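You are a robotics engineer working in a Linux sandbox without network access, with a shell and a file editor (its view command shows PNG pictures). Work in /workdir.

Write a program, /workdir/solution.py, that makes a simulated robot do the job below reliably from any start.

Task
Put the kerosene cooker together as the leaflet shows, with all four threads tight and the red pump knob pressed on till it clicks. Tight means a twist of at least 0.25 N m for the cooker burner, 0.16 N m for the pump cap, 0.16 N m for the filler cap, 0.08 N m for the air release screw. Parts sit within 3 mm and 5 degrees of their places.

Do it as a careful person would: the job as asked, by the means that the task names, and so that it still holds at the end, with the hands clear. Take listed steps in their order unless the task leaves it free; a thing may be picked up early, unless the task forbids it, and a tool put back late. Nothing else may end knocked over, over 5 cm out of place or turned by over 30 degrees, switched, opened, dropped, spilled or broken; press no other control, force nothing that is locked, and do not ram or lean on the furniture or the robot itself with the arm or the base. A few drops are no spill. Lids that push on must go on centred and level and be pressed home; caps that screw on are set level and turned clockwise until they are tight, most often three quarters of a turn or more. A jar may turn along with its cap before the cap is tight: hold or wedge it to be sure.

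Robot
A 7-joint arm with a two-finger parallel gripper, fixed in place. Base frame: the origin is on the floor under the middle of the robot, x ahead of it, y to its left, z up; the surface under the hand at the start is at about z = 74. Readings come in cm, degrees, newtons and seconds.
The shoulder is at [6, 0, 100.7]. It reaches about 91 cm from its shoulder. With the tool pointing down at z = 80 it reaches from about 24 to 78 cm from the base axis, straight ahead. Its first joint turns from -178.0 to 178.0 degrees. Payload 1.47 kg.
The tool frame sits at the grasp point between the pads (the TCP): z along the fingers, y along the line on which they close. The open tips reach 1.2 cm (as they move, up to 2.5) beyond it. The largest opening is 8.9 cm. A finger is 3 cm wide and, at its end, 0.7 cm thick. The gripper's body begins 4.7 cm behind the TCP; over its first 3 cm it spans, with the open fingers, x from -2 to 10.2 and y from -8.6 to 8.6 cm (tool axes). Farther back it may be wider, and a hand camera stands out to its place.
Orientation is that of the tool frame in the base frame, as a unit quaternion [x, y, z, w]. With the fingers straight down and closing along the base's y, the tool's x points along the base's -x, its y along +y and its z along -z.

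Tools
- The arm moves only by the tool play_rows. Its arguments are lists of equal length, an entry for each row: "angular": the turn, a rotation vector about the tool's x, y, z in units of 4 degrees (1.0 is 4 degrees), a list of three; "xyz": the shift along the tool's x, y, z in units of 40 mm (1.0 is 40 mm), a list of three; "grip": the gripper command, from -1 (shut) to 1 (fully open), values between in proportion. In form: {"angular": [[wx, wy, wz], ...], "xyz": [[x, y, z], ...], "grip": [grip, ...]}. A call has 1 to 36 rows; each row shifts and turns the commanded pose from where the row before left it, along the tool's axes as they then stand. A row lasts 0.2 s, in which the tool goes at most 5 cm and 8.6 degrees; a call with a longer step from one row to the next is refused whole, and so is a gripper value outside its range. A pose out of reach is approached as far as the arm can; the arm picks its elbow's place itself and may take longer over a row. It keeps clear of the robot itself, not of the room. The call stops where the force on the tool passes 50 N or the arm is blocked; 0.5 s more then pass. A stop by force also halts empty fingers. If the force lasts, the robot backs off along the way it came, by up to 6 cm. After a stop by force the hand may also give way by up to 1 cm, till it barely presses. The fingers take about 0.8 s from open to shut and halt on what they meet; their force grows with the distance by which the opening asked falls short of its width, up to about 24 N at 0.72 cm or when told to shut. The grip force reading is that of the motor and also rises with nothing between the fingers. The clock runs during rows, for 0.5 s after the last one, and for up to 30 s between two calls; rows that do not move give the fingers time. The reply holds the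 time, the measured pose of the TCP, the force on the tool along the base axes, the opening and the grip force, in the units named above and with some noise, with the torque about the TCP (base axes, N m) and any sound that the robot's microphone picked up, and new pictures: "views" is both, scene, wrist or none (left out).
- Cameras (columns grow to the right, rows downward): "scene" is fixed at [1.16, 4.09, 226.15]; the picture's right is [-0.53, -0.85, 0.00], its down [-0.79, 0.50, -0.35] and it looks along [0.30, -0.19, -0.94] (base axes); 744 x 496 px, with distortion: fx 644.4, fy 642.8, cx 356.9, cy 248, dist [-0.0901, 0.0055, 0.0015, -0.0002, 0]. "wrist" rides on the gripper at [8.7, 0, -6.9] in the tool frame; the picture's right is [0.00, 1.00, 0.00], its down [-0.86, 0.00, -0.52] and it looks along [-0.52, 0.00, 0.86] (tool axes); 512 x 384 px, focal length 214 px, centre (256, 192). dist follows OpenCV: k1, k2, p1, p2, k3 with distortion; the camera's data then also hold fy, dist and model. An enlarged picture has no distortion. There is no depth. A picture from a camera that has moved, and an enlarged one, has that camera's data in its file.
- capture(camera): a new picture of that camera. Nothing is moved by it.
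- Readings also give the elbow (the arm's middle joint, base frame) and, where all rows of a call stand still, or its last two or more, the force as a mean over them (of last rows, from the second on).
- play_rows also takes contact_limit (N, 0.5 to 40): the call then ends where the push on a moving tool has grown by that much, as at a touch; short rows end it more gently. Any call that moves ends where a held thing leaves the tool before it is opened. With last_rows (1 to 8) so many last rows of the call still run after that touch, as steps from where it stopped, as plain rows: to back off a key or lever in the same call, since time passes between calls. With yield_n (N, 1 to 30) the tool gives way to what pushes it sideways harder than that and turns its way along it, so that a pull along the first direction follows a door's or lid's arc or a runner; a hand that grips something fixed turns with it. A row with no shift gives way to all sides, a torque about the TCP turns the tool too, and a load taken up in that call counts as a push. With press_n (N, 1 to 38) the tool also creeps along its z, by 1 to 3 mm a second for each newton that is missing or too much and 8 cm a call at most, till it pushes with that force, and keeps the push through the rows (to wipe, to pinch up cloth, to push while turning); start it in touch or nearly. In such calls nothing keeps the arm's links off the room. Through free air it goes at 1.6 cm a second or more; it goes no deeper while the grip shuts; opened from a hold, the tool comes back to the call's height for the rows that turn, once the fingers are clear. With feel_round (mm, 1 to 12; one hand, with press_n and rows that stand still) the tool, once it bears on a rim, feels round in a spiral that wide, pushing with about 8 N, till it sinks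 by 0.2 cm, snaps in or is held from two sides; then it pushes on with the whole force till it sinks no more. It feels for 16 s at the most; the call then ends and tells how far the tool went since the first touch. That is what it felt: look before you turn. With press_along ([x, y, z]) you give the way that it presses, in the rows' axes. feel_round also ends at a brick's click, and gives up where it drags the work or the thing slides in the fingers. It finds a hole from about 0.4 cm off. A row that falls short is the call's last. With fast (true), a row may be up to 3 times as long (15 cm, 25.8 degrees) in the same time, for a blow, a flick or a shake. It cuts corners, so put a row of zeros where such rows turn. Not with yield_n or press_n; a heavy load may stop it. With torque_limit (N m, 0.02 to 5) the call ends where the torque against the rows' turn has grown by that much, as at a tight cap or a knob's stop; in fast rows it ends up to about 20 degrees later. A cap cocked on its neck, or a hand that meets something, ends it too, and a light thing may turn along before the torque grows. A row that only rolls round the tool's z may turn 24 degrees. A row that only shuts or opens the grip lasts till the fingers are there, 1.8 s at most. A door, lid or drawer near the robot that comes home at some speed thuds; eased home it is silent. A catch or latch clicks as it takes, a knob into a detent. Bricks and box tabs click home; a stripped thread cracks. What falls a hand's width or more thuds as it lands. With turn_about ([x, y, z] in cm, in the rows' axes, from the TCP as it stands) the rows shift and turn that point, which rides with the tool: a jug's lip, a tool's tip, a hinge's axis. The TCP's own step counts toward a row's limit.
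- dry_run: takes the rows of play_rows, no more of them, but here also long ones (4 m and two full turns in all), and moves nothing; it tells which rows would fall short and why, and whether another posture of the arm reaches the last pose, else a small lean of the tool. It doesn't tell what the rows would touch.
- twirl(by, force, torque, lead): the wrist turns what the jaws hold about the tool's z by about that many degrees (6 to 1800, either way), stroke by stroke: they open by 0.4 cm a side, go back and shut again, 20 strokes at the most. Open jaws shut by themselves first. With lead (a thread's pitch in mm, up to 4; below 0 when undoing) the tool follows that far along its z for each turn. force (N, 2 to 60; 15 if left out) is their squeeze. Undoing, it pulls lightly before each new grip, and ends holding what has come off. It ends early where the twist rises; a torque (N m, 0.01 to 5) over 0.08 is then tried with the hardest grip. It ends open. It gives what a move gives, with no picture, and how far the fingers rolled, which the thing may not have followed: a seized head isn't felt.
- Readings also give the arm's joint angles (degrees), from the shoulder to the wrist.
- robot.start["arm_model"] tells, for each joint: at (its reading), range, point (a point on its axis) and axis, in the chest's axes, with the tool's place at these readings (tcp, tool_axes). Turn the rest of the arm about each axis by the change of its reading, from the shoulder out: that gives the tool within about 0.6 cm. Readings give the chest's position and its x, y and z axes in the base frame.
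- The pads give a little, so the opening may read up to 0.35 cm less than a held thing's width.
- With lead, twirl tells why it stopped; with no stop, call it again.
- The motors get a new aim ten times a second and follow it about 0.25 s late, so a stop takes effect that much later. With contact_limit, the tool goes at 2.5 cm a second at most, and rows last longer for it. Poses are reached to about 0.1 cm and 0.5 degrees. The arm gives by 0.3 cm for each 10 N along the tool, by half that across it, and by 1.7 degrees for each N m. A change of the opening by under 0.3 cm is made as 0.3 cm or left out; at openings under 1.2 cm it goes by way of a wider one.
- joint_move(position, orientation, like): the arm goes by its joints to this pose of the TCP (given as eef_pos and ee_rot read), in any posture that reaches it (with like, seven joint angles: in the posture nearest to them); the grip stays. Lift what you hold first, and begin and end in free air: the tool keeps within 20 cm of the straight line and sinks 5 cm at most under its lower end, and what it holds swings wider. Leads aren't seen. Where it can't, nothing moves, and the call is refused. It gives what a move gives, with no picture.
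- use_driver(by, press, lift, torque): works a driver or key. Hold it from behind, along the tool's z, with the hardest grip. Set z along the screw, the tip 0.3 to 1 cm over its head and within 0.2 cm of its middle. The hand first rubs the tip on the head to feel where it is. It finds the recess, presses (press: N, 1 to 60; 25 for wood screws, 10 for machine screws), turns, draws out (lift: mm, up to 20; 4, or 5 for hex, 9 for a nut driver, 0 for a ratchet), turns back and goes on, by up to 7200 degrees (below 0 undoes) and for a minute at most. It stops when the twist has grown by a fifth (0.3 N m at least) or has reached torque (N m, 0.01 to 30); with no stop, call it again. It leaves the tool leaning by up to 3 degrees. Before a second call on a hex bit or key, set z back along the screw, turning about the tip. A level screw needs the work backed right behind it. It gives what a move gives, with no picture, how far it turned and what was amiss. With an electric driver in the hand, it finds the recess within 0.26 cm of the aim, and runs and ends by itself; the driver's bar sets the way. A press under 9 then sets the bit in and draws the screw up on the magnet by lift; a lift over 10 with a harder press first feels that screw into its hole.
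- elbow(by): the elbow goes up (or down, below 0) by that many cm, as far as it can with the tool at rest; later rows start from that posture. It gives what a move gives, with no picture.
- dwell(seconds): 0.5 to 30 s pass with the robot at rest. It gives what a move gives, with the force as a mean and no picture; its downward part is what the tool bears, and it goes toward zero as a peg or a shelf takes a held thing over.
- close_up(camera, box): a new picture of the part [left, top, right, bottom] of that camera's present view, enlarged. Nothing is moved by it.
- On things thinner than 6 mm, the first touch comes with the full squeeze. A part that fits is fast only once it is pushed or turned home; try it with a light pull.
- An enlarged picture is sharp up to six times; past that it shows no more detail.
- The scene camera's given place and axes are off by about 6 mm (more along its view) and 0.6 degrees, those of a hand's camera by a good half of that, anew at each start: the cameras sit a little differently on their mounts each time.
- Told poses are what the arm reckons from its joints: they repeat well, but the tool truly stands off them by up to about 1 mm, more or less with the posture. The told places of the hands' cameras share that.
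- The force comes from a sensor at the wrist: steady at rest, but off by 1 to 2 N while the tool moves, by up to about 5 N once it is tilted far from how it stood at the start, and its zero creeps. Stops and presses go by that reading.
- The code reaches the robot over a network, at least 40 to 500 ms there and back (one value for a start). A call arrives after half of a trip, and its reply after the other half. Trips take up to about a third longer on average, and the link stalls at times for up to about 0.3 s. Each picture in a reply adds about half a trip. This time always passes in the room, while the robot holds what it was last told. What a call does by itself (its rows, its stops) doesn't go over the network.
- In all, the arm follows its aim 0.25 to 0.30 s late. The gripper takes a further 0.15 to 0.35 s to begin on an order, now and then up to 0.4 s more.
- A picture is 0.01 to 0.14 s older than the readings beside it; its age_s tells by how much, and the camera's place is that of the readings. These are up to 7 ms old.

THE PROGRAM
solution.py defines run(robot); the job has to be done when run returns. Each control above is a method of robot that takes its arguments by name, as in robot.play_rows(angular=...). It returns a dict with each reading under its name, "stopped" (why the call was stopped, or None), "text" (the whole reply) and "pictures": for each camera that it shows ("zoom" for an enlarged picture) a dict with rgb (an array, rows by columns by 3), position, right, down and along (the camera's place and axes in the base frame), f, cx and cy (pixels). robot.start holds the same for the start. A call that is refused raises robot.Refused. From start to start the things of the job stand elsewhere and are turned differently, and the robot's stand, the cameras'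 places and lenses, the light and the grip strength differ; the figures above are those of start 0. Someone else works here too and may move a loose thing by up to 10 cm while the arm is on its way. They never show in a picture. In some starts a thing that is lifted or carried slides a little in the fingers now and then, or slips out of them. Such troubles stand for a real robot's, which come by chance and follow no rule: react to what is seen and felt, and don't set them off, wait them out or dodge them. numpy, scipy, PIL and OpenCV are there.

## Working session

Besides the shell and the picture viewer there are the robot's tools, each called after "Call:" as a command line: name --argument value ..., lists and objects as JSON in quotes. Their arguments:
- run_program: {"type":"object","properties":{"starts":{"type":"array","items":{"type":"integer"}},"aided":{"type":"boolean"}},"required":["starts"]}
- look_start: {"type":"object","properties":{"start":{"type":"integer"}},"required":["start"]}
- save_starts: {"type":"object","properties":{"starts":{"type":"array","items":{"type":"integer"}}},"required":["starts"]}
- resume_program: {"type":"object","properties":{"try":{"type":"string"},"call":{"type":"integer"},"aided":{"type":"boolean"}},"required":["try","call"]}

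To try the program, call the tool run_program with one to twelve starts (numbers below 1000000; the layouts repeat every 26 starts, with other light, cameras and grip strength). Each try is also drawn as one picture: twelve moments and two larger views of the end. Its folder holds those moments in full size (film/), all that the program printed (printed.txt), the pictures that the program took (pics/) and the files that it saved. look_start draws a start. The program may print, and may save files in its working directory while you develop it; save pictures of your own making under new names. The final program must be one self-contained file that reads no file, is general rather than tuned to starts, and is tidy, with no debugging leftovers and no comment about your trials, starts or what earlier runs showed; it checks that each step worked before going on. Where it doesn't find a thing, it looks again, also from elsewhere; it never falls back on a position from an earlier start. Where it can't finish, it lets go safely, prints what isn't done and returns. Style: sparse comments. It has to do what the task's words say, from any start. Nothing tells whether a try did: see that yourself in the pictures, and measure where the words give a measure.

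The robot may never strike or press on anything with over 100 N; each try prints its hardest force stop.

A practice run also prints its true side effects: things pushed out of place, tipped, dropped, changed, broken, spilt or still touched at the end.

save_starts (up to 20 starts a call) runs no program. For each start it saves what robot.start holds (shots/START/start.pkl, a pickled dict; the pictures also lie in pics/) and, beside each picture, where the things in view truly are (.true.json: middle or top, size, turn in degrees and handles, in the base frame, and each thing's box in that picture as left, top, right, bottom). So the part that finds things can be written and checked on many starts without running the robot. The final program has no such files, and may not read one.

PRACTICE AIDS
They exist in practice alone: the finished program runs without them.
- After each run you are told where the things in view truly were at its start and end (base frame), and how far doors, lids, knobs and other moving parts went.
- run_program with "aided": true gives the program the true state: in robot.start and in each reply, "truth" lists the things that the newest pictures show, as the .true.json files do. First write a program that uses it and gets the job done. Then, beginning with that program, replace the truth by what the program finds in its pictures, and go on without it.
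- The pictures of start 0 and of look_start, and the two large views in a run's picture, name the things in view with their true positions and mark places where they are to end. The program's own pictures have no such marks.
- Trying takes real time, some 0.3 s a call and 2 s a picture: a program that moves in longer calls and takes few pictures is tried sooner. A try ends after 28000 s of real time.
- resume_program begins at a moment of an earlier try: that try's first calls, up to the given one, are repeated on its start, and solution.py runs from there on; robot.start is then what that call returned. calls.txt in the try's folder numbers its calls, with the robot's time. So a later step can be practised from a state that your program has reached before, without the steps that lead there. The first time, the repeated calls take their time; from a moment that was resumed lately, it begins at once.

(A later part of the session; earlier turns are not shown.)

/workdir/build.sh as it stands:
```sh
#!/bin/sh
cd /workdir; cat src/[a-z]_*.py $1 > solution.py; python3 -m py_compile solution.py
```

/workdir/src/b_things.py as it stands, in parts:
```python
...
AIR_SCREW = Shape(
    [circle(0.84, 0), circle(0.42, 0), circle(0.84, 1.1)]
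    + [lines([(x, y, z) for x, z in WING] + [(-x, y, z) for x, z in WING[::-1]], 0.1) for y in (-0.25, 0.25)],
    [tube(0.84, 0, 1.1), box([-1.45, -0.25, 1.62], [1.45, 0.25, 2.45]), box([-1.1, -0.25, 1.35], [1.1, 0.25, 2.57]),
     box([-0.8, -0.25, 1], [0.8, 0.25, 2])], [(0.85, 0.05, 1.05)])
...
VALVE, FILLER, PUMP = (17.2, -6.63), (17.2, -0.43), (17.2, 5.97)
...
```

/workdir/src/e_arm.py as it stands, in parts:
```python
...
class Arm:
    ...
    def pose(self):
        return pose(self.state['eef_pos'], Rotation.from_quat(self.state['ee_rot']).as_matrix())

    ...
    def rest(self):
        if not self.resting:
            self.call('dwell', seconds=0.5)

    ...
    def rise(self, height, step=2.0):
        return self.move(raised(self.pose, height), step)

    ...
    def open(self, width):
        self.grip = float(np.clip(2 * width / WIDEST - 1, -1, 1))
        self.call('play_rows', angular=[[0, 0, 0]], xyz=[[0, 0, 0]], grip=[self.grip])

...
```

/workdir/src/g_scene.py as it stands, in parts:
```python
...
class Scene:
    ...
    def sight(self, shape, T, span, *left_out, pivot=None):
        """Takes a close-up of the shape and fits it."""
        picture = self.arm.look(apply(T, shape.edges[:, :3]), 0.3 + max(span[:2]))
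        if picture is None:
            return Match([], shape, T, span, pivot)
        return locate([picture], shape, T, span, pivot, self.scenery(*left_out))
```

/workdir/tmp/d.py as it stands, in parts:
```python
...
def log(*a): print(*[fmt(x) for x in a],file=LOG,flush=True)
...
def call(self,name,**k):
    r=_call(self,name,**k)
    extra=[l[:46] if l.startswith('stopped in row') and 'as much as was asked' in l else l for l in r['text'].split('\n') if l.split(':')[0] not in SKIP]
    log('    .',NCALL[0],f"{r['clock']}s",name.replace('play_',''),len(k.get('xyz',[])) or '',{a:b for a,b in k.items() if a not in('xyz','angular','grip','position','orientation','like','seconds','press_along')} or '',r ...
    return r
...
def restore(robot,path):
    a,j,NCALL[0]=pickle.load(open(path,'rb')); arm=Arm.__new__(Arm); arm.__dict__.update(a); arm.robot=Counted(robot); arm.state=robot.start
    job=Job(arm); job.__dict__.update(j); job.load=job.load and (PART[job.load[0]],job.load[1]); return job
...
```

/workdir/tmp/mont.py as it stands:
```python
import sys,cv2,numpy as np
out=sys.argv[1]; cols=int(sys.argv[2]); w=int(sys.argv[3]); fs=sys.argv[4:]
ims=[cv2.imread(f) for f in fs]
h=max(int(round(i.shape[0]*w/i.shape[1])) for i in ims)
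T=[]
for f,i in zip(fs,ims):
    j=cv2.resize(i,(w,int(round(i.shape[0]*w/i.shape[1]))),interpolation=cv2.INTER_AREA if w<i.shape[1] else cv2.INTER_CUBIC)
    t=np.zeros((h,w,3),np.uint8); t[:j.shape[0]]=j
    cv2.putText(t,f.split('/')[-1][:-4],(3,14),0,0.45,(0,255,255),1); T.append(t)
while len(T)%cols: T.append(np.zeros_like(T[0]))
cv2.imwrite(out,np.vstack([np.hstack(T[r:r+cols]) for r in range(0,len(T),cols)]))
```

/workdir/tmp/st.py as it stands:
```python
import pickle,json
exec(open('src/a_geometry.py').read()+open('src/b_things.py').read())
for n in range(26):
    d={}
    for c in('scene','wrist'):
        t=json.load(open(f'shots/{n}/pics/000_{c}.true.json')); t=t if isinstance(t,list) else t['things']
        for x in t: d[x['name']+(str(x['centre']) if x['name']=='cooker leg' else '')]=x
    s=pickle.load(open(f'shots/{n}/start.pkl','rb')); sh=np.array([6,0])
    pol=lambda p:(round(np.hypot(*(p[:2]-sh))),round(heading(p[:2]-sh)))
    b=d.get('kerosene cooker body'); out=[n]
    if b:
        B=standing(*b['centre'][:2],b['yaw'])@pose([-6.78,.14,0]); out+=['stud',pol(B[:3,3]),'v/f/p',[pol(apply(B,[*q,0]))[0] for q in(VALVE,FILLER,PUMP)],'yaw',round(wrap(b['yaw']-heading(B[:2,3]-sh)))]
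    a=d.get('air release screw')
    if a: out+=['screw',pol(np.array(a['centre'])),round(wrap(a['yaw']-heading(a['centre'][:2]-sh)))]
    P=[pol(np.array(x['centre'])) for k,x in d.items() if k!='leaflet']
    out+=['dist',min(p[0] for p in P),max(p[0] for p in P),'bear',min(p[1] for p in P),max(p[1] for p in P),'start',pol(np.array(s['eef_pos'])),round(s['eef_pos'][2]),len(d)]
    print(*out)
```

```bash
cd /workdir; tmp/L runs/014_start4 250
```

```text
-- calibrate ([-0.01, 0.07, 0.51, -0.08, -0.44, -0.02], [48.29, 4.94], -84.49) 3.7cpu
-- plan air screw (7.04, [[-49.0, 48.0, 77.0, 49.0, -0.0], [52.0, 45.0, 77.0, 0.0, -0.0]]) 0.0cpu
  fit 1 air screw score 0.66 n 160 x [-0.01, 0.03, 0.09] at [39.56, -36.29, 75.21]
  fit 2 air screw score 0.67 n 161 x [-0.0, -0.02, -0.13] at [39.56, -36.31, 75.21]
    . 422 808.4s rows 10 {'contact_limit': 6} [37.59, -36.32, 76.57] F [-0.2, -0.3, -0.2] M [0.05, -0.05, 0.04] o 4.61 0.1  
  fit 3 air screw score 0.58 n 155 x [0.02, 0.03] at [39.57, -36.39, 80.17]
  fit 4 air screw score 0.59 n 155 x [-0.08, 0.04, 0.11, -0.09] at [39.48, -36.4, 80.06]
    . 431 829.0s rows 8 {'contact_limit': 4} [33.82, 35.73, 76.61] F [0.0, 0.0, 0.1] M [0.04, 0.02, 0.02] o 2.99 27.9  ['stopped in row 6: the force on the tool change']
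  fit 5 air screw score 0.65 n 167 x [0.04, 0.02, 0.27] at [35.11, 37.21, 75.21]
  fit 6 air screw score 0.58 n 165 x [-0.01, 0.01, -0.05] at [35.1, 37.22, 75.21]
    . 441 843.4s rows 6 {'contact_limit': 6} [33.26, 34.83, 76.69] F [0.2, -0.5, 1.2] M [0.01, -0.03, 0.09] o 4.61 0.1  
  fit 7 air screw score 0.64 n 155 x [0.06, 0.01] at [35.15, 37.16, 80.06]
  fit 8 air screw score 0.66 n 155 x [0.03, 0.01, 0.1, -2.84] at [35.17, 37.19, 79.9]
    . 448 858.2s rows 15 {'contact_limit': 3} [35.67, 37.94, 77.1] F [0.4, -0.6, 0.1] M [0.04, 0.09, -0.05] o 2.99 27.3  ['stopped in row 11: the force on the tool chang']
## saved stood 450
  fit 9 air screw score 0.7 n 139 x [0.11, 0.14, 0.74] at [34.71, 36.6, 74.0]
== air screw
-- plan air screw (6.19, [[52.0, 47.0, 78.0, -89.0, -0.0], [-19.0, 39.0, 89.0, -6.0, -0.0]]) 0.1cpu
  fit 10 air screw score 0.68 n 155 x [-0.03, 0.02, -0.68] at [34.68, 36.62, 74.0]
  fit 11 air screw score 0.69 n 155 x [0.03, -0.01, 0.23] at [34.71, 36.61, 74.0]
    . 460 877.1s rows 8 {'contact_limit': 6} [34.74, 36.65, 77.8] F [0.2, -0.3, -0.2] M [0.04, 0.0, 0.03] o 2.09 0.0  
  fit 12 air screw score 0.73 n 57 x [-0.08, 0.05] at [34.52, 36.6, 78.96]
  fit 13 air screw score 0.75 n 59 x [-0.85, 0.03, 0.93, 4.12] at [34.04, 36.99, 78.04]
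  fit 14 air screw score 0.75 n 55 x [-0.01, 0.0] at [43.21, -12.87, 90.82]
  fit 15 air screw score 0.75 n 55 x [-0.19, -0.0, 0.26, -0.53] at [43.03, -12.79, 90.56]
  fit 16 valve score 0.6 n 36 x [-0.0, -0.04] at [43.34, -12.86, 74.0]
    . 472 898.2s rows 18 {'contact_limit': 5} [43.41, -12.86, 89.58] F [0.2, -0.3, -0.2] M [-0.02, 0.08, 0.03] o 0.5 26.1  ['stopped in row 8: the force on the tool change']
after [-0.04, -0.03, 0.69] foot 11.79
## saved touched 473
    . 474 927.4s twirl  {'by': 360, 'force': 20, 'torque': 0.10400000000000001, 'lead': 1.0} [43.38, -12.86, 89.53] F [0.06, -0.47, -0.77] M [0.08, -0.03, 0.03] o 1.3 0.0 ['q', -15, -9, -4, 139, 0, 50, 6] ['fingers rolled: 360.0', 'strokes: 4']
  fit 17 air screw score 0.62 n 118 x [-0.11, 0.12, -0.25, -0.74] at [43.19, -12.76, 85.54]
    . 477 958.3s twirl  {'by': 360, 'force': 20, 'torque': 0.10400000000000001, 'lead': 1.0} [43.38, -12.84, 89.51] F [0.43, -0.3, -0.53] M [0.04, 0.05, 0.02] o 1.3 0.0 ['q', -13, -8, -7, 138, 0, 50, 6] ['fingers rolled: 360.0', 'strokes: 4']
  fit 18 air screw score 0.63 n 119 x [0.0, 0.0, 0.03, 0.19] at [43.19, -12.76, 85.57]
    . 480 996.4s twirl  {'by': 360, 'force': 20, 'torque': 0.10400000000000001, 'lead': 1.0} [43.29, -12.84, 89.51] F [-0.03, 0.31, -0.39] M [-0.01, -0.02, 0.02] o 1.3 0.3 ['q', -12, -8, -8, 137, 0, 52, 6] ['fingers rolled: 360.0', 'strokes: 4']
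  fit 19 air screw score 0.62 n 118 x [-0.0, -0.03, 0.03, -0.78] at [43.19, -12.78, 85.6]
    . 483 1035.3s twirl  {'by': 360, 'force': 20, 'torque': 0.10400000000000001, 'lead': 1.0} [43.41, -12.9, 89.51] F [0.82, -0.63, -0.36] M [0.08, 0.05, 0.02] o 1.3 0.0 ['q', -11, -7, -9, 137, 1, 52, 5] ['fingers rolled: 360.0', 'strokes: 4']
  fit 20 air screw score 0.62 n 122 x [-0.04, 0.03, -0.04, 0.11] at [43.15, -12.75, 85.56]
    . 486 1068.1s twirl  {'by': 360, 'force': 20, 'torque': 0.10400000000000001, 'lead': 1.0} [43.41, -12.98, 89.49] F [0.36, 0.53, -0.12] M [0.04, 0.01, 0.02] o 1.3 0.1 ['q', -11, -7, -9, 137, 1, 52, 5] ['fingers rolled: 360.0', 'strokes: 4']
  fit 21 air screw score 0.65 n 118 x [-0.01, -0.01, -0.02, 0.02] at [43.14, -12.76, 85.53]
    . 489 1108.0s twirl  {'by': 360, 'force': 20, 'torque': 0.10400000000000001, 'lead': 1.0} [43.32, -12.9, 89.52] F [0.67, 0.06, -0.26] M [0.0, 0.1, 0.03] o 1.3 0.1 ['q', -10, -7, -9, 137, 1, 52, 5] ['fingers rolled: 360.0', 'strokes: 4']
  fit 22 air screw score 0.62 n 120 x [0.02, -0.03, 0.06, 0.0] at [43.16, -12.79, 85.6]
    . 492 1138.8s twirl  {'by': 360, 'force': 20, 'torque': 0.10400000000000001, 'lead': 1.0} [43.34, -12.95, 89.54] F [0.65, 0.2, -0.6] M [-0.02, 0.08, 0.03] o 1.3 0.0 ['q', -10, -7, -10, 136, 2, 53, 4] ['fingers rolled: 360.0', 'strokes: 4']
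  fit 23 air screw score 0.65 n 117 x [-0.03, 0.0, -0.03, 0.17] at [43.13, -12.79, 85.56]
    . 495 1171.6s twirl  {'by': 360, 'force': 20, 'torque': 0.10400000000000001, 'lead': 1.0} [43.32, -12.97, 89.54] F [0.28, -0.18, -0.22] M [0.06, 0.06, 0.03] o 1.3 0.1 ['q', -10, -7, -10, 136, 2, 53, 4] ['fingers rolled: 360.0', 'strokes: 4']
  fit 24 air screw score 0.66 n 117 x [0.0, -0.02, 0.03, -0.57] at [43.13, -12.8, 85.59]
    . 498 1210.1s twirl  {'by': 360, 'force': 20, 'torque': 0.10400000000000001, 'lead': 1.0} [43.31, -13.06, 89.52] F [0.4, -0.17, 0.0] M [0.04, 0.05, 0.03] o 1.3 0.0 ['q', -10, -6, -10, 136, 2, 54, 4] ['fingers rolled: 360.0', 'strokes: 4']
  fit 25 air screw score 0.69 n 115 x [-0.02, -0.02, -0.04, -0.25] at [43.11, -12.82, 85.56]
    . 501 1243.9s twirl  {'by': 360, 'force': 20, 'torque': 0.10400000000000001, 'lead': 1.0} [43.34, -13.06, 89.52] F [0.26, -0.11, 0.21] M [0.02, 0.01, 0.02] o 1.3 0.0 ['q', -10, -6, -10, 136, 2, 54, 3] ['fingers rolled: 360.0', 'strokes: 4']
  fit 26 air screw score 0.66 n 119 x [-0.0, -0.04, 0.01, 0.57] at [43.1, -12.86, 85.56]
  fit 27 air screw score 0.7 n 151 x [0.11, -0.07, 0.06] at [43.21, -12.93, 85.62]
## saved done 506
== filler cap
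-- plan filler cap (6.69, [[-59.0, 66.0, 77.0, -1.0, -0.0], [-16.0, 45.0, 88.0, 21.0, -0.0]]) 0.1cpu
  fit 28 filler cap score 0.61 n 90 x [-0.03, 0.08] at [40.07, -55.92, 74.0]
  fit 29 filler cap score 0.68 n 90 x [-0.01, 0.04] at [40.07, -55.88, 74.0]
    . 514 1264.2s rows 9 {'contact_limit': 6} [40.1, -55.91, 76.64] F [0.6, -0.1, -0.3] M [0.01, 0.08, 0.03] o 4.79 0.0  
  fit 30 filler cap score 0.58 n 87 x [-0.01, 0.02] at [39.98, -55.9, 78.98]
  fit 31 filler cap score 0.59 n 87 x [-0.01, 0.02, -0.0, -0.23] at [39.98, -55.89, 78.98]
  fit 32 filler cap score 0.59 n 87 x [-0.0, -0.0] at [49.4, -12.28, 90.86]
  fit 33 filler cap score 0.6 n 87 x [0.01, -0.0, -0.02, -0.31] at [49.41, -12.28, 90.88]
  fit 34 filler score 0.68 n 30 x [-0.03, -0.11] at [49.48, -12.33, 74.0]
    . 525 1282.8s rows 20 {'contact_limit': 5} [49.5, -12.27, 88.04] F [-0.1, 0.1, 0.4] M [0.03, 0.03, 0.03] o 3.2 27.7  ['stopped in row 12: the force on the tool chang']
after [-0.04, 0.01, 0.57] foot 11.37
## saved touched 526
    . 527 1313.6s twirl  {'by': 360, 'force': 20, 'torque': 0.20800000000000002, 'lead': 1.0} [49.44, -12.29, 87.96] F [0.42, -0.02, -0.53] M [-0.01, 0.06, 0.02] o 4.79 0.1 ['q', -10, 3, -6, 128, 0, 48, -21] ['fingers rolled: 360.0', 'strokes: 4']
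  fit 35 filler cap score 0.7 n 90 x [0.02, -0.01, -0.07] at [49.46, -12.33, 85.3]
    . 530 1345.5s twirl  {'by': 360, 'force': 20, 'torque': 0.20800000000000002, 'lead': 1.0} [49.47, -12.29, 87.85] F [0.16, 0.22, -0.04] M [-0.02, 0.03, 0.03] o 4.79 0.1 ['q', -10, 3, -6, 128, 0, 48, -21] ['fingers rolled: 360.0', 'strokes: 4']
  fit 36 filler cap score 0.69 n 90 x [0.01, -0.0, -0.1] at [49.47, -12.33, 85.2]
    . 533 1376.5s twirl  {'by': 360, 'force': 20, 'torque': 0.20800000000000002, 'lead': 1.0} [49.48, -12.26, 87.77] F [0.44, 0.3, -0.46] M [-0.03, 0.05, 0.03] o 4.75 0.0 ['q', -5, 4, -10, 128, 0, 49, 98] ['fingers rolled: 299.0', 'strokes: 4', 'stop
  fit 37 filler cap score 0.61 n 90 x [-0.06, 0.03, -0.07] at [49.41, -12.3, 85.13]
  fit 38 filler cap score 0.55 n 90 x [0.03, 0.02, -0.05] at [49.44, -12.28, 85.09]
## saved done 538
== plunger
-- plan plunger (6.13, [[-37.0, 42.0, 85.0, 4.0, 0.0], [-13.0, 51.0, 89.0, 4.0, 0.0]]) 0.1cpu
  fit 39 plunger score 0.56 n 74 x [-0.02, 0.03] at [39.82, -25.64, 74.6]
  fit 40 plunger score 0.49 n 74 x [0.32, -0.22] at [40.14, -25.86, 74.6]
    . 550 1398.2s rows 11 {'contact_limit': 6} [40.14, -25.82, 84.71] F [0.6, -0.2, 0.1] M [0.02, 0.07, 0.04] o 2.2 0.0  
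  fit 41 plunger score 0.38 n 85 x [-0.27, 0.04] at [39.93, -25.79, 79.57]
  fit 42 plunger score 0.59 n 85 x [-0.17, 0.04, -0.22, 0.05] at [40.02, -25.85, 79.79]
  fit 43 plunger score 0.69 n 85 x [-0.0, -0.01] at [55.69, -11.62, 90.98]
  fit 44 plunger score 0.7 n 86 x [-0.0, -0.01, -0.0, -0.13] at [55.68, -11.62, 90.98]
  fit 45 pump score 0.71 n 67 x [-0.03, -0.07] at [55.85, -11.68, 74.0]
    . 565 1424.5s rows 36 {'contact_limit': 5} [56.05, -11.59, 91.31] F [0.3, -0.2, -0.5] M [0.02, 0.02, 0.04] o 0.68 27.7  
    . 566 1427.6s rows 23 {'contact_limit': 5} [56.08, -11.62, 90.14] F [1.6, -0.3, -0.2] M [-0.02, -0.06, 0.03] o 0.68 27.3  ['stopped in row 12: the force on the tool chang']
after [0.06, 0.01, 1.23] foot 6.23
## saved touched 567
  fit 46 plunger score 0.6 n 78 x [0.85, -0.14, 1.16] at [56.76, -11.81, 81.39]
## saved done 571
== pump cap
-- plan pump cap (6.71, [[-43.0, 31.0, 77.0, -2.0, 0.0], [-13.0, 51.0, 88.0, 4.0, 0.0]]) 0.1cpu
  fit 47 pump cap score 0.73 n 70 x [-0.01, 0.06] at [28.81, -21.54, 74.0]
  fit 48 pump cap score 0.75 n 70 x [-0.01, -0.0] at [28.79, -21.54, 74.0]
    . 579 1446.1s rows 8 {'contact_limit': 6} [28.87, -21.55, 76.69] F [0.4, 0.3, -0.4] M [-0.05, 0.05, 0.04] o 4.79 0.0  
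  fit 49 pump cap score 0.65 n 69 x [0.01, -0.0] at [28.79, -21.54, 79.02]
  fit 50 pump cap score 0.67 n 70 x [-0.01, -0.0, 0.03, 0.25] at [28.77, -21.53, 78.99]
  fit 51 pump cap score 0.67 n 70 x [-0.0, -0.0] at [55.83, -11.67, 93.48]
  fit 52 pump cap score 0.68 n 70 x [-0.01, -0.0, 0.01, 0.34] at [55.82, -11.66, 93.47]
  fit 53 plunger score 0.54 n 56 x [0.07, -0.03] at [55.99, -11.71, 80.23]
    . 590 1465.8s rows 36 {'contact_limit': 5} [56.01, -11.65, 88.88] F [0.5, -0.3, 0.0] M [0.05, 0.09, 0.03] o 3.17 27.8  ['stopped in row 25: the force on the tool chang']
after [-0.01, 0.02, 1.21] foot 12.21
## saved touched 591
    . 592 1487.4s twirl  {'by': 360, 'force': 20, 'torque': 0.20800000000000002, 'lead': 1.0} [55.73, -11.62, 89.0] F [0.5, -0.29, -0.91] M [0.03, 0.07, 0.03] o 4.75 0.0 ['q', 31, 18, -48, 114, 17, 55, 165] ['fingers rolled: 360.0', 'strokes: 3']
  fit 54 pump cap score 0.67 n 56 x [-0.13, 0.08, -0.77] at [55.85, -11.6, 85.44]
    . 595 1519.2s twirl  {'by': 360, 'force': 20, 'torque': 0.20800000000000002, 'lead': 1.0} [55.85, -11.67, 88.83] F [0.22, -0.1, -0.26] M [0.02, 0.03, 0.03] o 4.75 0.0 ['q', 32, 19, -49, 114, 18, 55, 164] ['fingers rolled: 360.0', 'strokes: 3']
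  fit 55 pump cap score 0.67 n 61 x [-0.0, -0.01, -0.12] at [55.85, -11.62, 85.32]
    . 598 1549.9s twirl  {'by': 360, 'force': 20, 'torque': 0.20800000000000002, 'lead': 1.0} [55.76, -11.65, 88.77] F [0.28, -0.09, -0.35] M [0.0, 0.04, 0.03] o 4.72 0.0 ['q', 20, 16, -36, 114, 12, 54, 166] ['fingers rolled: 360.0', 'strokes: 3']
  fit 56 pump cap score 0.64 n 61 x [0.0, 0.02, -0.08] at [55.85, -11.6, 85.23]
    . 601 1587.1s twirl  {'by': 360, 'force': 20, 'torque': 0.20800000000000002, 'lead': 1.0} [55.86, -11.64, 88.75] F [0.28, 0.01, -0.16] M [0.0, 0.05, 0.04] o 4.72 0.0 ['q', -6, 13, -8, 114, 3, 53, -39] ['fingers rolled: 196.0', 'strokes: 4', 'stop
  fit 57 pump cap score 0.66 n 61 x [-0.08, -0.1, -0.03] at [55.77, -11.69, 85.21]
  fit 58 pump cap score 0.78 n 60 x [0.04, -0.0, -0.05] at [55.81, -11.69, 85.16]
## saved done 606
== knob
-- plan knob (7.18, [[-59.0, 51.0, 77.0, -1.0, -0.0], [-13.0, 51.0, 90.0, 4.0, 0.0]]) 0.1cpu
  fit 59 knob score 0.79 n 114 x [-0.07, 0.06] at [32.51, -43.65, 74.0]
  fit 60 knob score 0.78 n 114 x [-0.0, -0.0] at [32.5, -43.65, 74.0]
    . 615 1607.6s rows 9 {'contact_limit': 6} [32.5, -43.62, 76.79] F [0.6, 0.1, -0.1] M [-0.02, 0.08, 0.04] o 4.18 0.1  
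  fit 61 knob score 0.68 n 99 x [0.03, 0.03] at [32.46, -43.62, 78.96]
  fit 62 knob score 0.68 n 99 x [0.02, 0.03, 0.01, 0.02] at [32.46, -43.62, 78.95]
  fit 63 knob score 0.6 n 99 x [0.0, -0.0] at [55.9, -11.64, 93.29]
  fit 64 knob score 0.6 n 99 x [0.01, -0.0, -0.0, 0.09] at [55.91, -11.65, 93.3]
  fit 65 plunger score 0.58 n 53 x [0.09, 0.01] at [56.01, -11.66, 80.23]
    . 626 1625.6s rows 20 {'contact_limit': 5} [55.93, -11.63, 91.75] F [-0.1, -0.2, 0.7] M [0.03, 0.08, 0.03] o 2.59 28.0  ['stopped in row 7: the force on the tool change']
after [-0.05, -0.02, 1.44] foot 14.94
## saved touched 627
    . 628 1629.5s rows 10 {'press_n': 10} [55.94, -11.65, 91.7] F [-4.4, 0.76, 9.48] M [0.04, 0.22, 0.03] o 2.59 27.9  
foot 14.89
    . 629 1632.2s rows 10 {'press_n': 20} [56.02, -11.64, 91.49] F [-7.77, 1.58, 18.16] M [0.08, 0.21, 0.03] o 2.59 27.5  
foot 14.68
    . 630 1634.9s rows 10 {'press_n': 30} [56.39, -11.76, 89.32] F [-3.43, 1.27, 21.02] M [0.07, 0.31, 0.03] o 2.56 28.5  ['heard: snap']
foot 12.51
  fit 66 knob score 0.26 n 108 x [0.36, 0.05, -0.69] at [56.83, -11.77, 85.82]
## saved done 634
```

View /workdir/runs/014_start4/film.png

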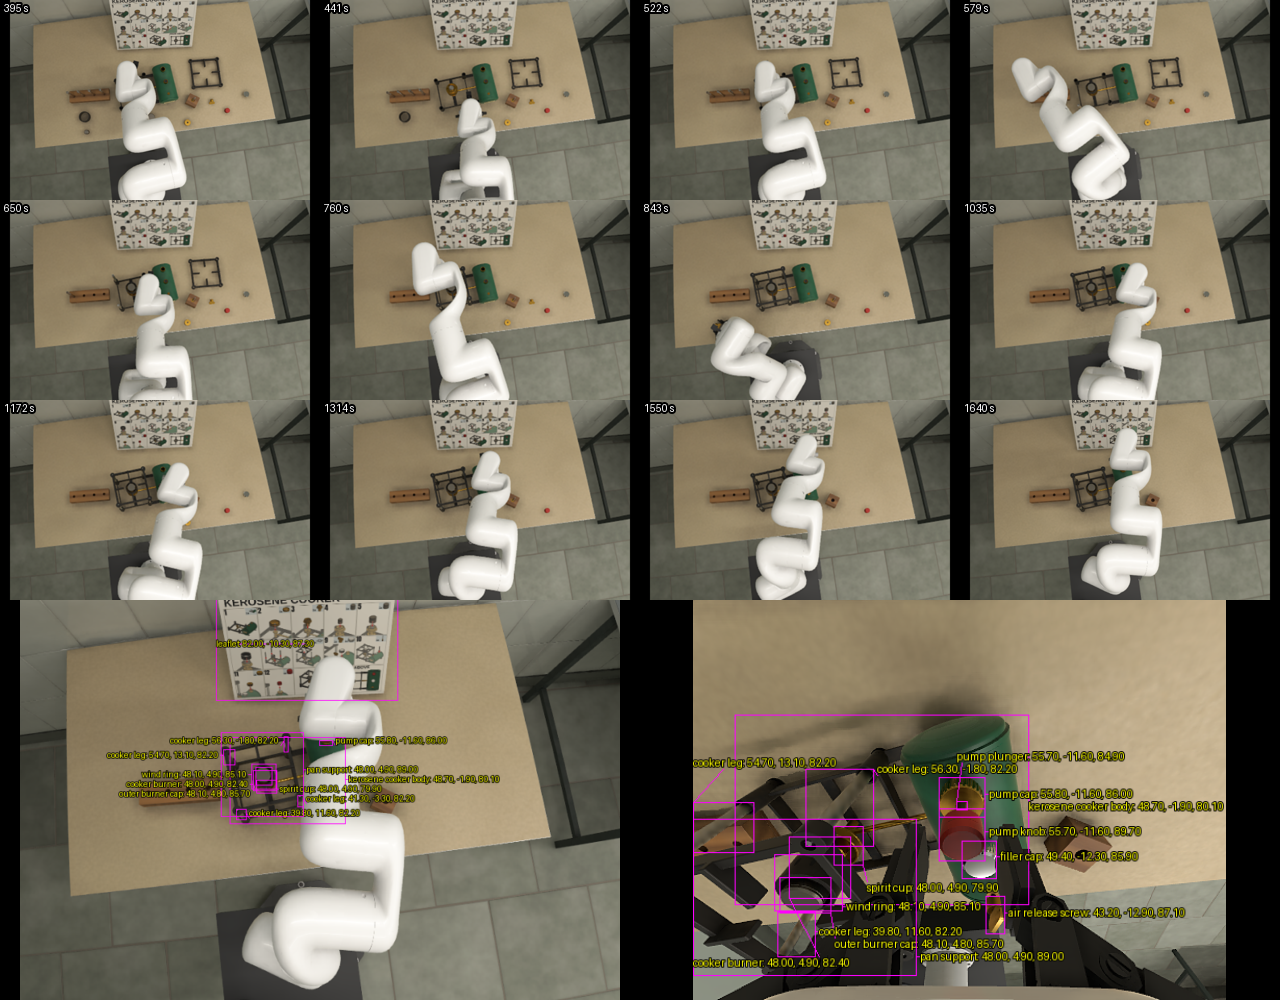

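```bash
cd /workdir
python3 tmp/st.py; python3 tmp/mont.py tmp/a.png 4 400 runs/014_start4/f0{39,40,41,42,45,46,53,65}_0*.jpg runs/014_start4/f0{12,13,16,17}_0*.jpg; grep -n "twirl" runs/014_start4/log.txt | tail -5 | cut -c200-500
```

```text
0 stud (42, -45) v/f/p [59, 59, 59] yaw -1 screw (51, -85) 129 dist 30 83 bear -85 11 start (34, -3) 105 15
1 stud (61, 3) v/f/p [61, 67, 72] yaw -75 screw (45, -25) -136 dist 42 83 bear -47 46 start (45, 30) 110 16
2 stud (54, 43) v/f/p [49, 55, 61] yaw -95 screw (61, -6) 151 dist 35 76 bear -6 96 start (42, 47) 113 16
3 stud (47, 63) v/f/p [38, 44, 50] yaw -111 screw (57, -4) -32 dist 45 78 bear -4 91 start (46, 49) 111 16
4 stud (43, 7) v/f/p [40, 45, 51] yaw -92 screw (49, -48) -42 dist 28 69 bear -59 52 start (43, -23) 104 16
5 stud (57, 47) v/f/p [67, 61, 55] yaw 86 screw (47, 21) -104 dist 34 75 bear 10 96 start (46, 35) 107 16
6 stud (41, -2) v/f/p [43, 48, 53] yaw -76 screw (51, -63) -69 dist 25 68 bear -63 47 start (41, -34) 112 16
7 stud (63, 40) v/f/p [49, 46, 45] yaw 167 screw (61, 23) -66 dist 50 84 bear 1 88 start (33, 3) 110 16
8 stud (43, 2) v/f/p [40, 46, 52] yaw -90 screw (52, -39) -170 dist 25 66 bear -62 49 start (30, 21) 112 16
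9 stud (55, 66) v/f/p [48, 54, 61] yaw -101 screw (42, 8) -168 dist 31 72 bear 8 104 start (33, 21) 112 16
10 stud (58, 57) v/f/p [51, 57, 63] yaw -99 screw (38, 25) 103 dist 31 72 bear 5 93 start (47, 87) 105 16
11 stud (60, 54) v/f/p [50, 56, 63] yaw -109 screw (64, 3) 0 dist 41 75 bear -2 93 start (39, 2) 109 16
12 stud (49, -2) v/f/p [43, 49, 55] yaw -99 screw (33, -41) 156 dist 32 70 bear -54 54 start (42, -45) 111 16
13 stud (39, -38) v/f/p [56, 56, 57] yaw -7 screw (53, -66) -81 dist 27 82 bear -91 7 start (48, -38) 103 16
14 stud (60, 50) v/f/p [43, 42, 42] yaw 177 screw (61, -13) 97 dist 32 68 bear -13 93 start (47, 65) 110 16
15 stud (52, 44) v/f/p [62, 56, 50] yaw 87 screw (61, 0) -155 dist 32 69 bear 0 102 start (40, 93) 107 16
16 stud (47, 37) v/f/p [65, 64, 63] yaw 13 screw (50, 0) 148 dist 38 81 bear -6 89 start (33, 11) 108 16
17 stud (53, 44) v/f/p [63, 57, 51] yaw 85 screw (57, 30) 10 dist 31 77 bear -1 99 start (37, 77) 106 16
18 stud (60, 53) v/f/p [56, 62, 68] yaw -92 screw (54, 25) -165 dist 43 76 bear 2 84 start (47, -4) 103 16
19 stud (48, 16) v/f/p [36, 42, 48] yaw -120 screw (45, -25) -112 dist 25 76 bear -53 57 start (34, 14) 108 16
20 stud (52, 36) v/f/p [70, 69, 69] yaw 6 screw (65, 5) 125 dist 40 82 bear -1 87 start (33, -6) 106 16
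21 stud (45, 11) v/f/p [62, 62, 63] yaw -8 screw (49, -45) -159 dist 42 84 bear -45 58 start (41, -34) 111 16
22 stud (57, 15) v/f/p [48, 55, 61] yaw -107 screw (37, -38) -159 dist 33 70 bear -38 54 start (43, 24) 107 16
23 stud (46, 51) v/f/p [63, 63, 64] yaw -6 screw (66, 8) -153 dist 32 68 bear 8 90 start (38, 12) 103 16
24 stud (63, 29) v/f/p [64, 58, 52] yaw 118 screw (56, -3) 98 dist 39 78 bear -3 88 start (33, -2) 107 16
25 stud (40, 59) v/f/p [55, 56, 58] yaw -17 screw (39, 35) 36 dist 39 78 bear -1 98 start (39, 66) 111 16
, 49, 98] ['fingers rolled: 299.0', 'strokes: 4', 'stopped: the twist at the wrist rose to the torque asked for']
7, 55, 165] ['fingers rolled: 360.0', 'strokes: 3']
18, 55, 164] ['fingers rolled: 360.0', 'strokes: 3']
12, 54, 166] ['fingers rolled: 360.0', 'strokes: 3']
 53, -39] ['fingers rolled: 196.0', 'strokes: 4', 'stopped: the twist at the wrist rose to the torque asked for']
```

View /workdir/tmp/a.png

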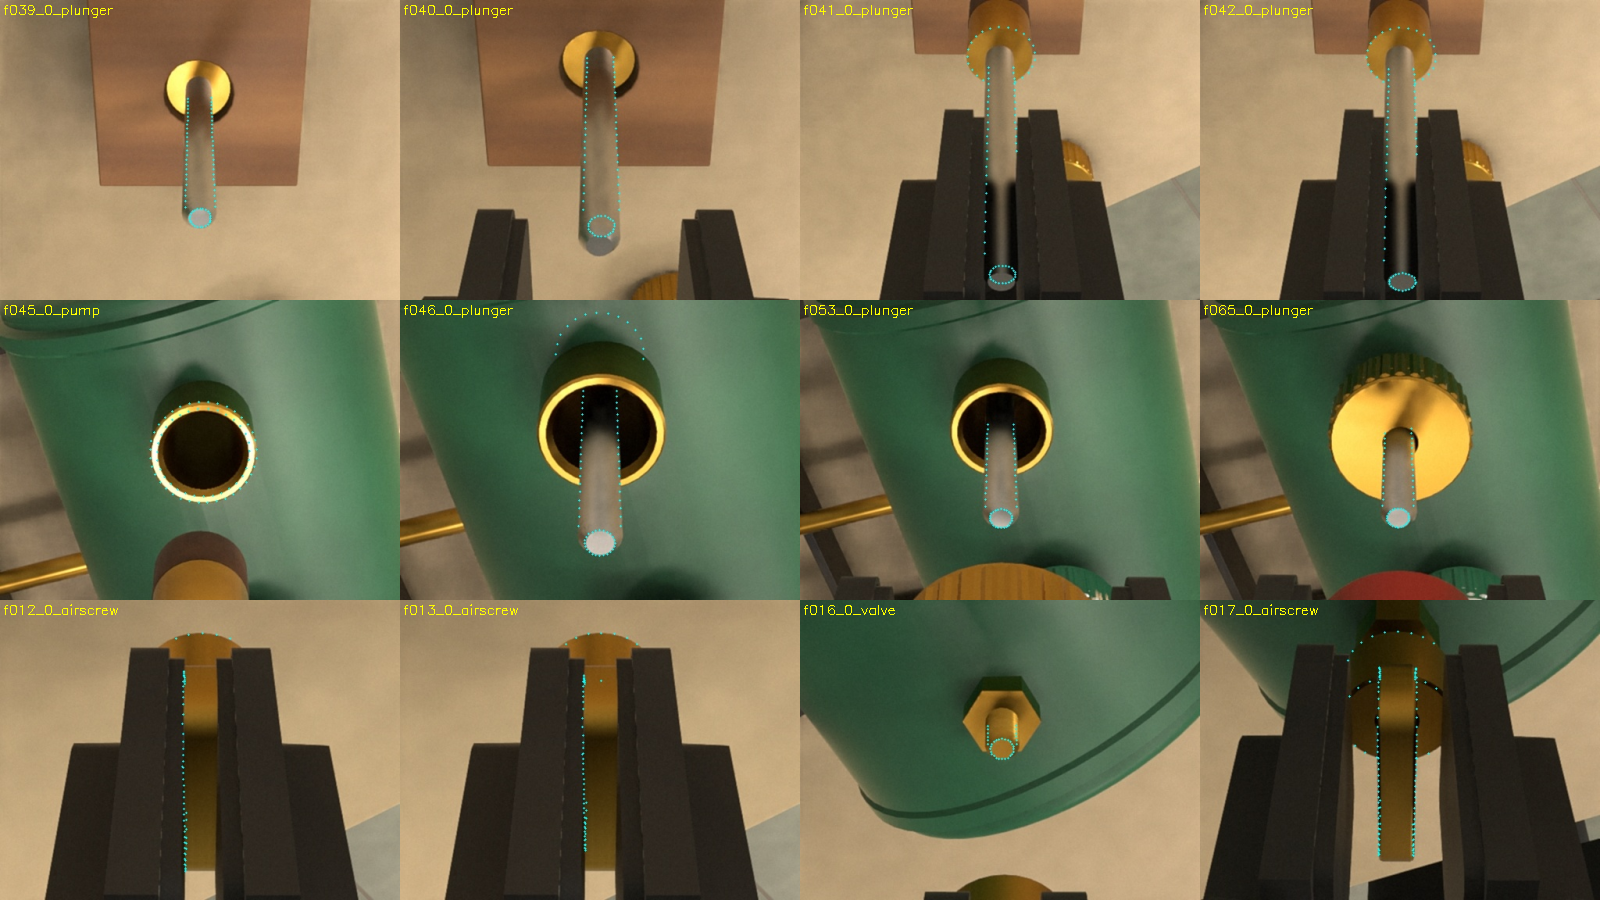

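```bash
cd /workdir; cat > tmp/exp6.py <<'EOF'
def run(robot):
    job=restore(robot,'/workdir/runs/014_start4/s0473.pkl'); arm=job.arm
    def roll(by,step,**k):
        n=int(np.ceil(abs(by)/step))
        return arm.call('play_rows',angular=[[0,0,by/n/4]]*n,xyz=[[0,0,0]]*n,grip=[arm.grip]*n,**k)
    log(arm.state['joint angles'])
    roll(84,12,torque_limit=0.05)
    for i in range(10):
        arm.open(4.2); roll(-180,24); arm.open(0); arm.rest()
        r=roll(180,10,torque_limit=0.05); log(r['joint angles'][6]); arm.rest()
        if r['stopped']: break
    for i in range(8):
        if abs(arm.state['moment'][2])>0.13: break
        roll(3,1); log(arm.state['joint angles'][6]); arm.rest()
    log(arm.state['text'])
    arm.open(4.2); arm.rest()
    job.load=None
    arm.rise(6); job.sight(AIR_SCREW,job.where['body']@pose([*VALVE,11.5]),[.2,.2,.6,0,0,90],'air screw')
EOF
cat tmp/devlib.py tmp/exp6.py > tmp/d.py; ./build.sh tmp/d.py
```

```text
(no output)
```

Call:
resume_program --try "014_start4" --call 473

```text
start 4: the program ran to its end; ended at 1064 s after 82 calls; force stops 0; side effects: none; picture: runs/015_start4/film.png
truly, at the start (base frame, cm): kerosene cooker body middle [49.1, -1.7, 80.1], turned -85.0 degrees; spirit cup middle [51.7, 44.7, 74.7], turned 56.0 degrees; inner burner cap middle [30.2, 31.3, 75.2], turned -7.0 degrees; outer burner cap middle [33.8, -3.0, 75.6], turned -61.0 degrees; wind ring middle [38.3, 31.7, 75.3], turned -106.0 degrees; cooker leg middle [49.4, 36.1, 81.6], turned -92.0 degrees; cooker leg middle [49.2, 30.8, 81.6], turned -92.0 degrees; cooker leg middle [49.0, 25.4, 81.6], turned -92.0 degrees; cooker leg middle [48.8, 20.1, 81.6], turned -92.0 degrees; pan support middle [54.6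, -35.5, 75.0], turned 178.0 degrees; pump plunger middle [39.8, -25.6, 79.5], turned -123.0 degrees; cooker burner middle [63.7, 37.2, 76.9], turned 97.0 degrees; pump cap middle [28.8, -21.5, 74.7], turned 158.0 degrees; pump knob middle [32.5, -43.6, 75.0], turned -6.0 degrees; filler cap middle [40.1, -55.8, 74.8], turned 152.0 degrees; air release screw middle [38.3, -36.2, 74.7], turned -90.0 degrees
truly, at the end (base frame, cm): kerosene cooker body middle [48.9, -1.8, 80.1], turned -84.0 degrees; spirit cup middle [48.2, 5.0, 79.9], turned 17.0 degrees; outer burner cap middle [48.3, 4.9, 85.7], turned -57.0 degrees; wind ring middle [48.3, 5.0, 85.1], turned -147.0 degrees; cooker leg middle [56.4, -1.7, 82.2], turned -131.0 degrees; cooker leg middle [41.5, -3.2, 82.2], turned -145.0 degrees; cooker leg middle [54.9, 13.1, 82.2], turned -100.0 degrees; cooker leg middle [40.0, 11.7, 82.2], turned -101.0 degrees; pan support middle [48.1, 5.0, 89.0], turned -174.0 degrees; pump plunger middle [39.8, -25.6, 79.5], turned -123.0 degrees; cooker burner middle [48.2, 5.0, 82.4], turned 55.0 degrees; pump cap middle [28.8, -21.5, 74.7], turned 158.0 degrees; pump knob middle [32.5, -43.6, 75.0], turned -6.0 degrees; filler cap middle [40.1, -55.8, 74.8], turned 152.0 degrees; air release screw middle [43.3, -12.8, 86.6], turned -132.0 degrees; wooden plunger holder middle [39.8, -25.6, 76.0], turned -123.0 degrees
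```

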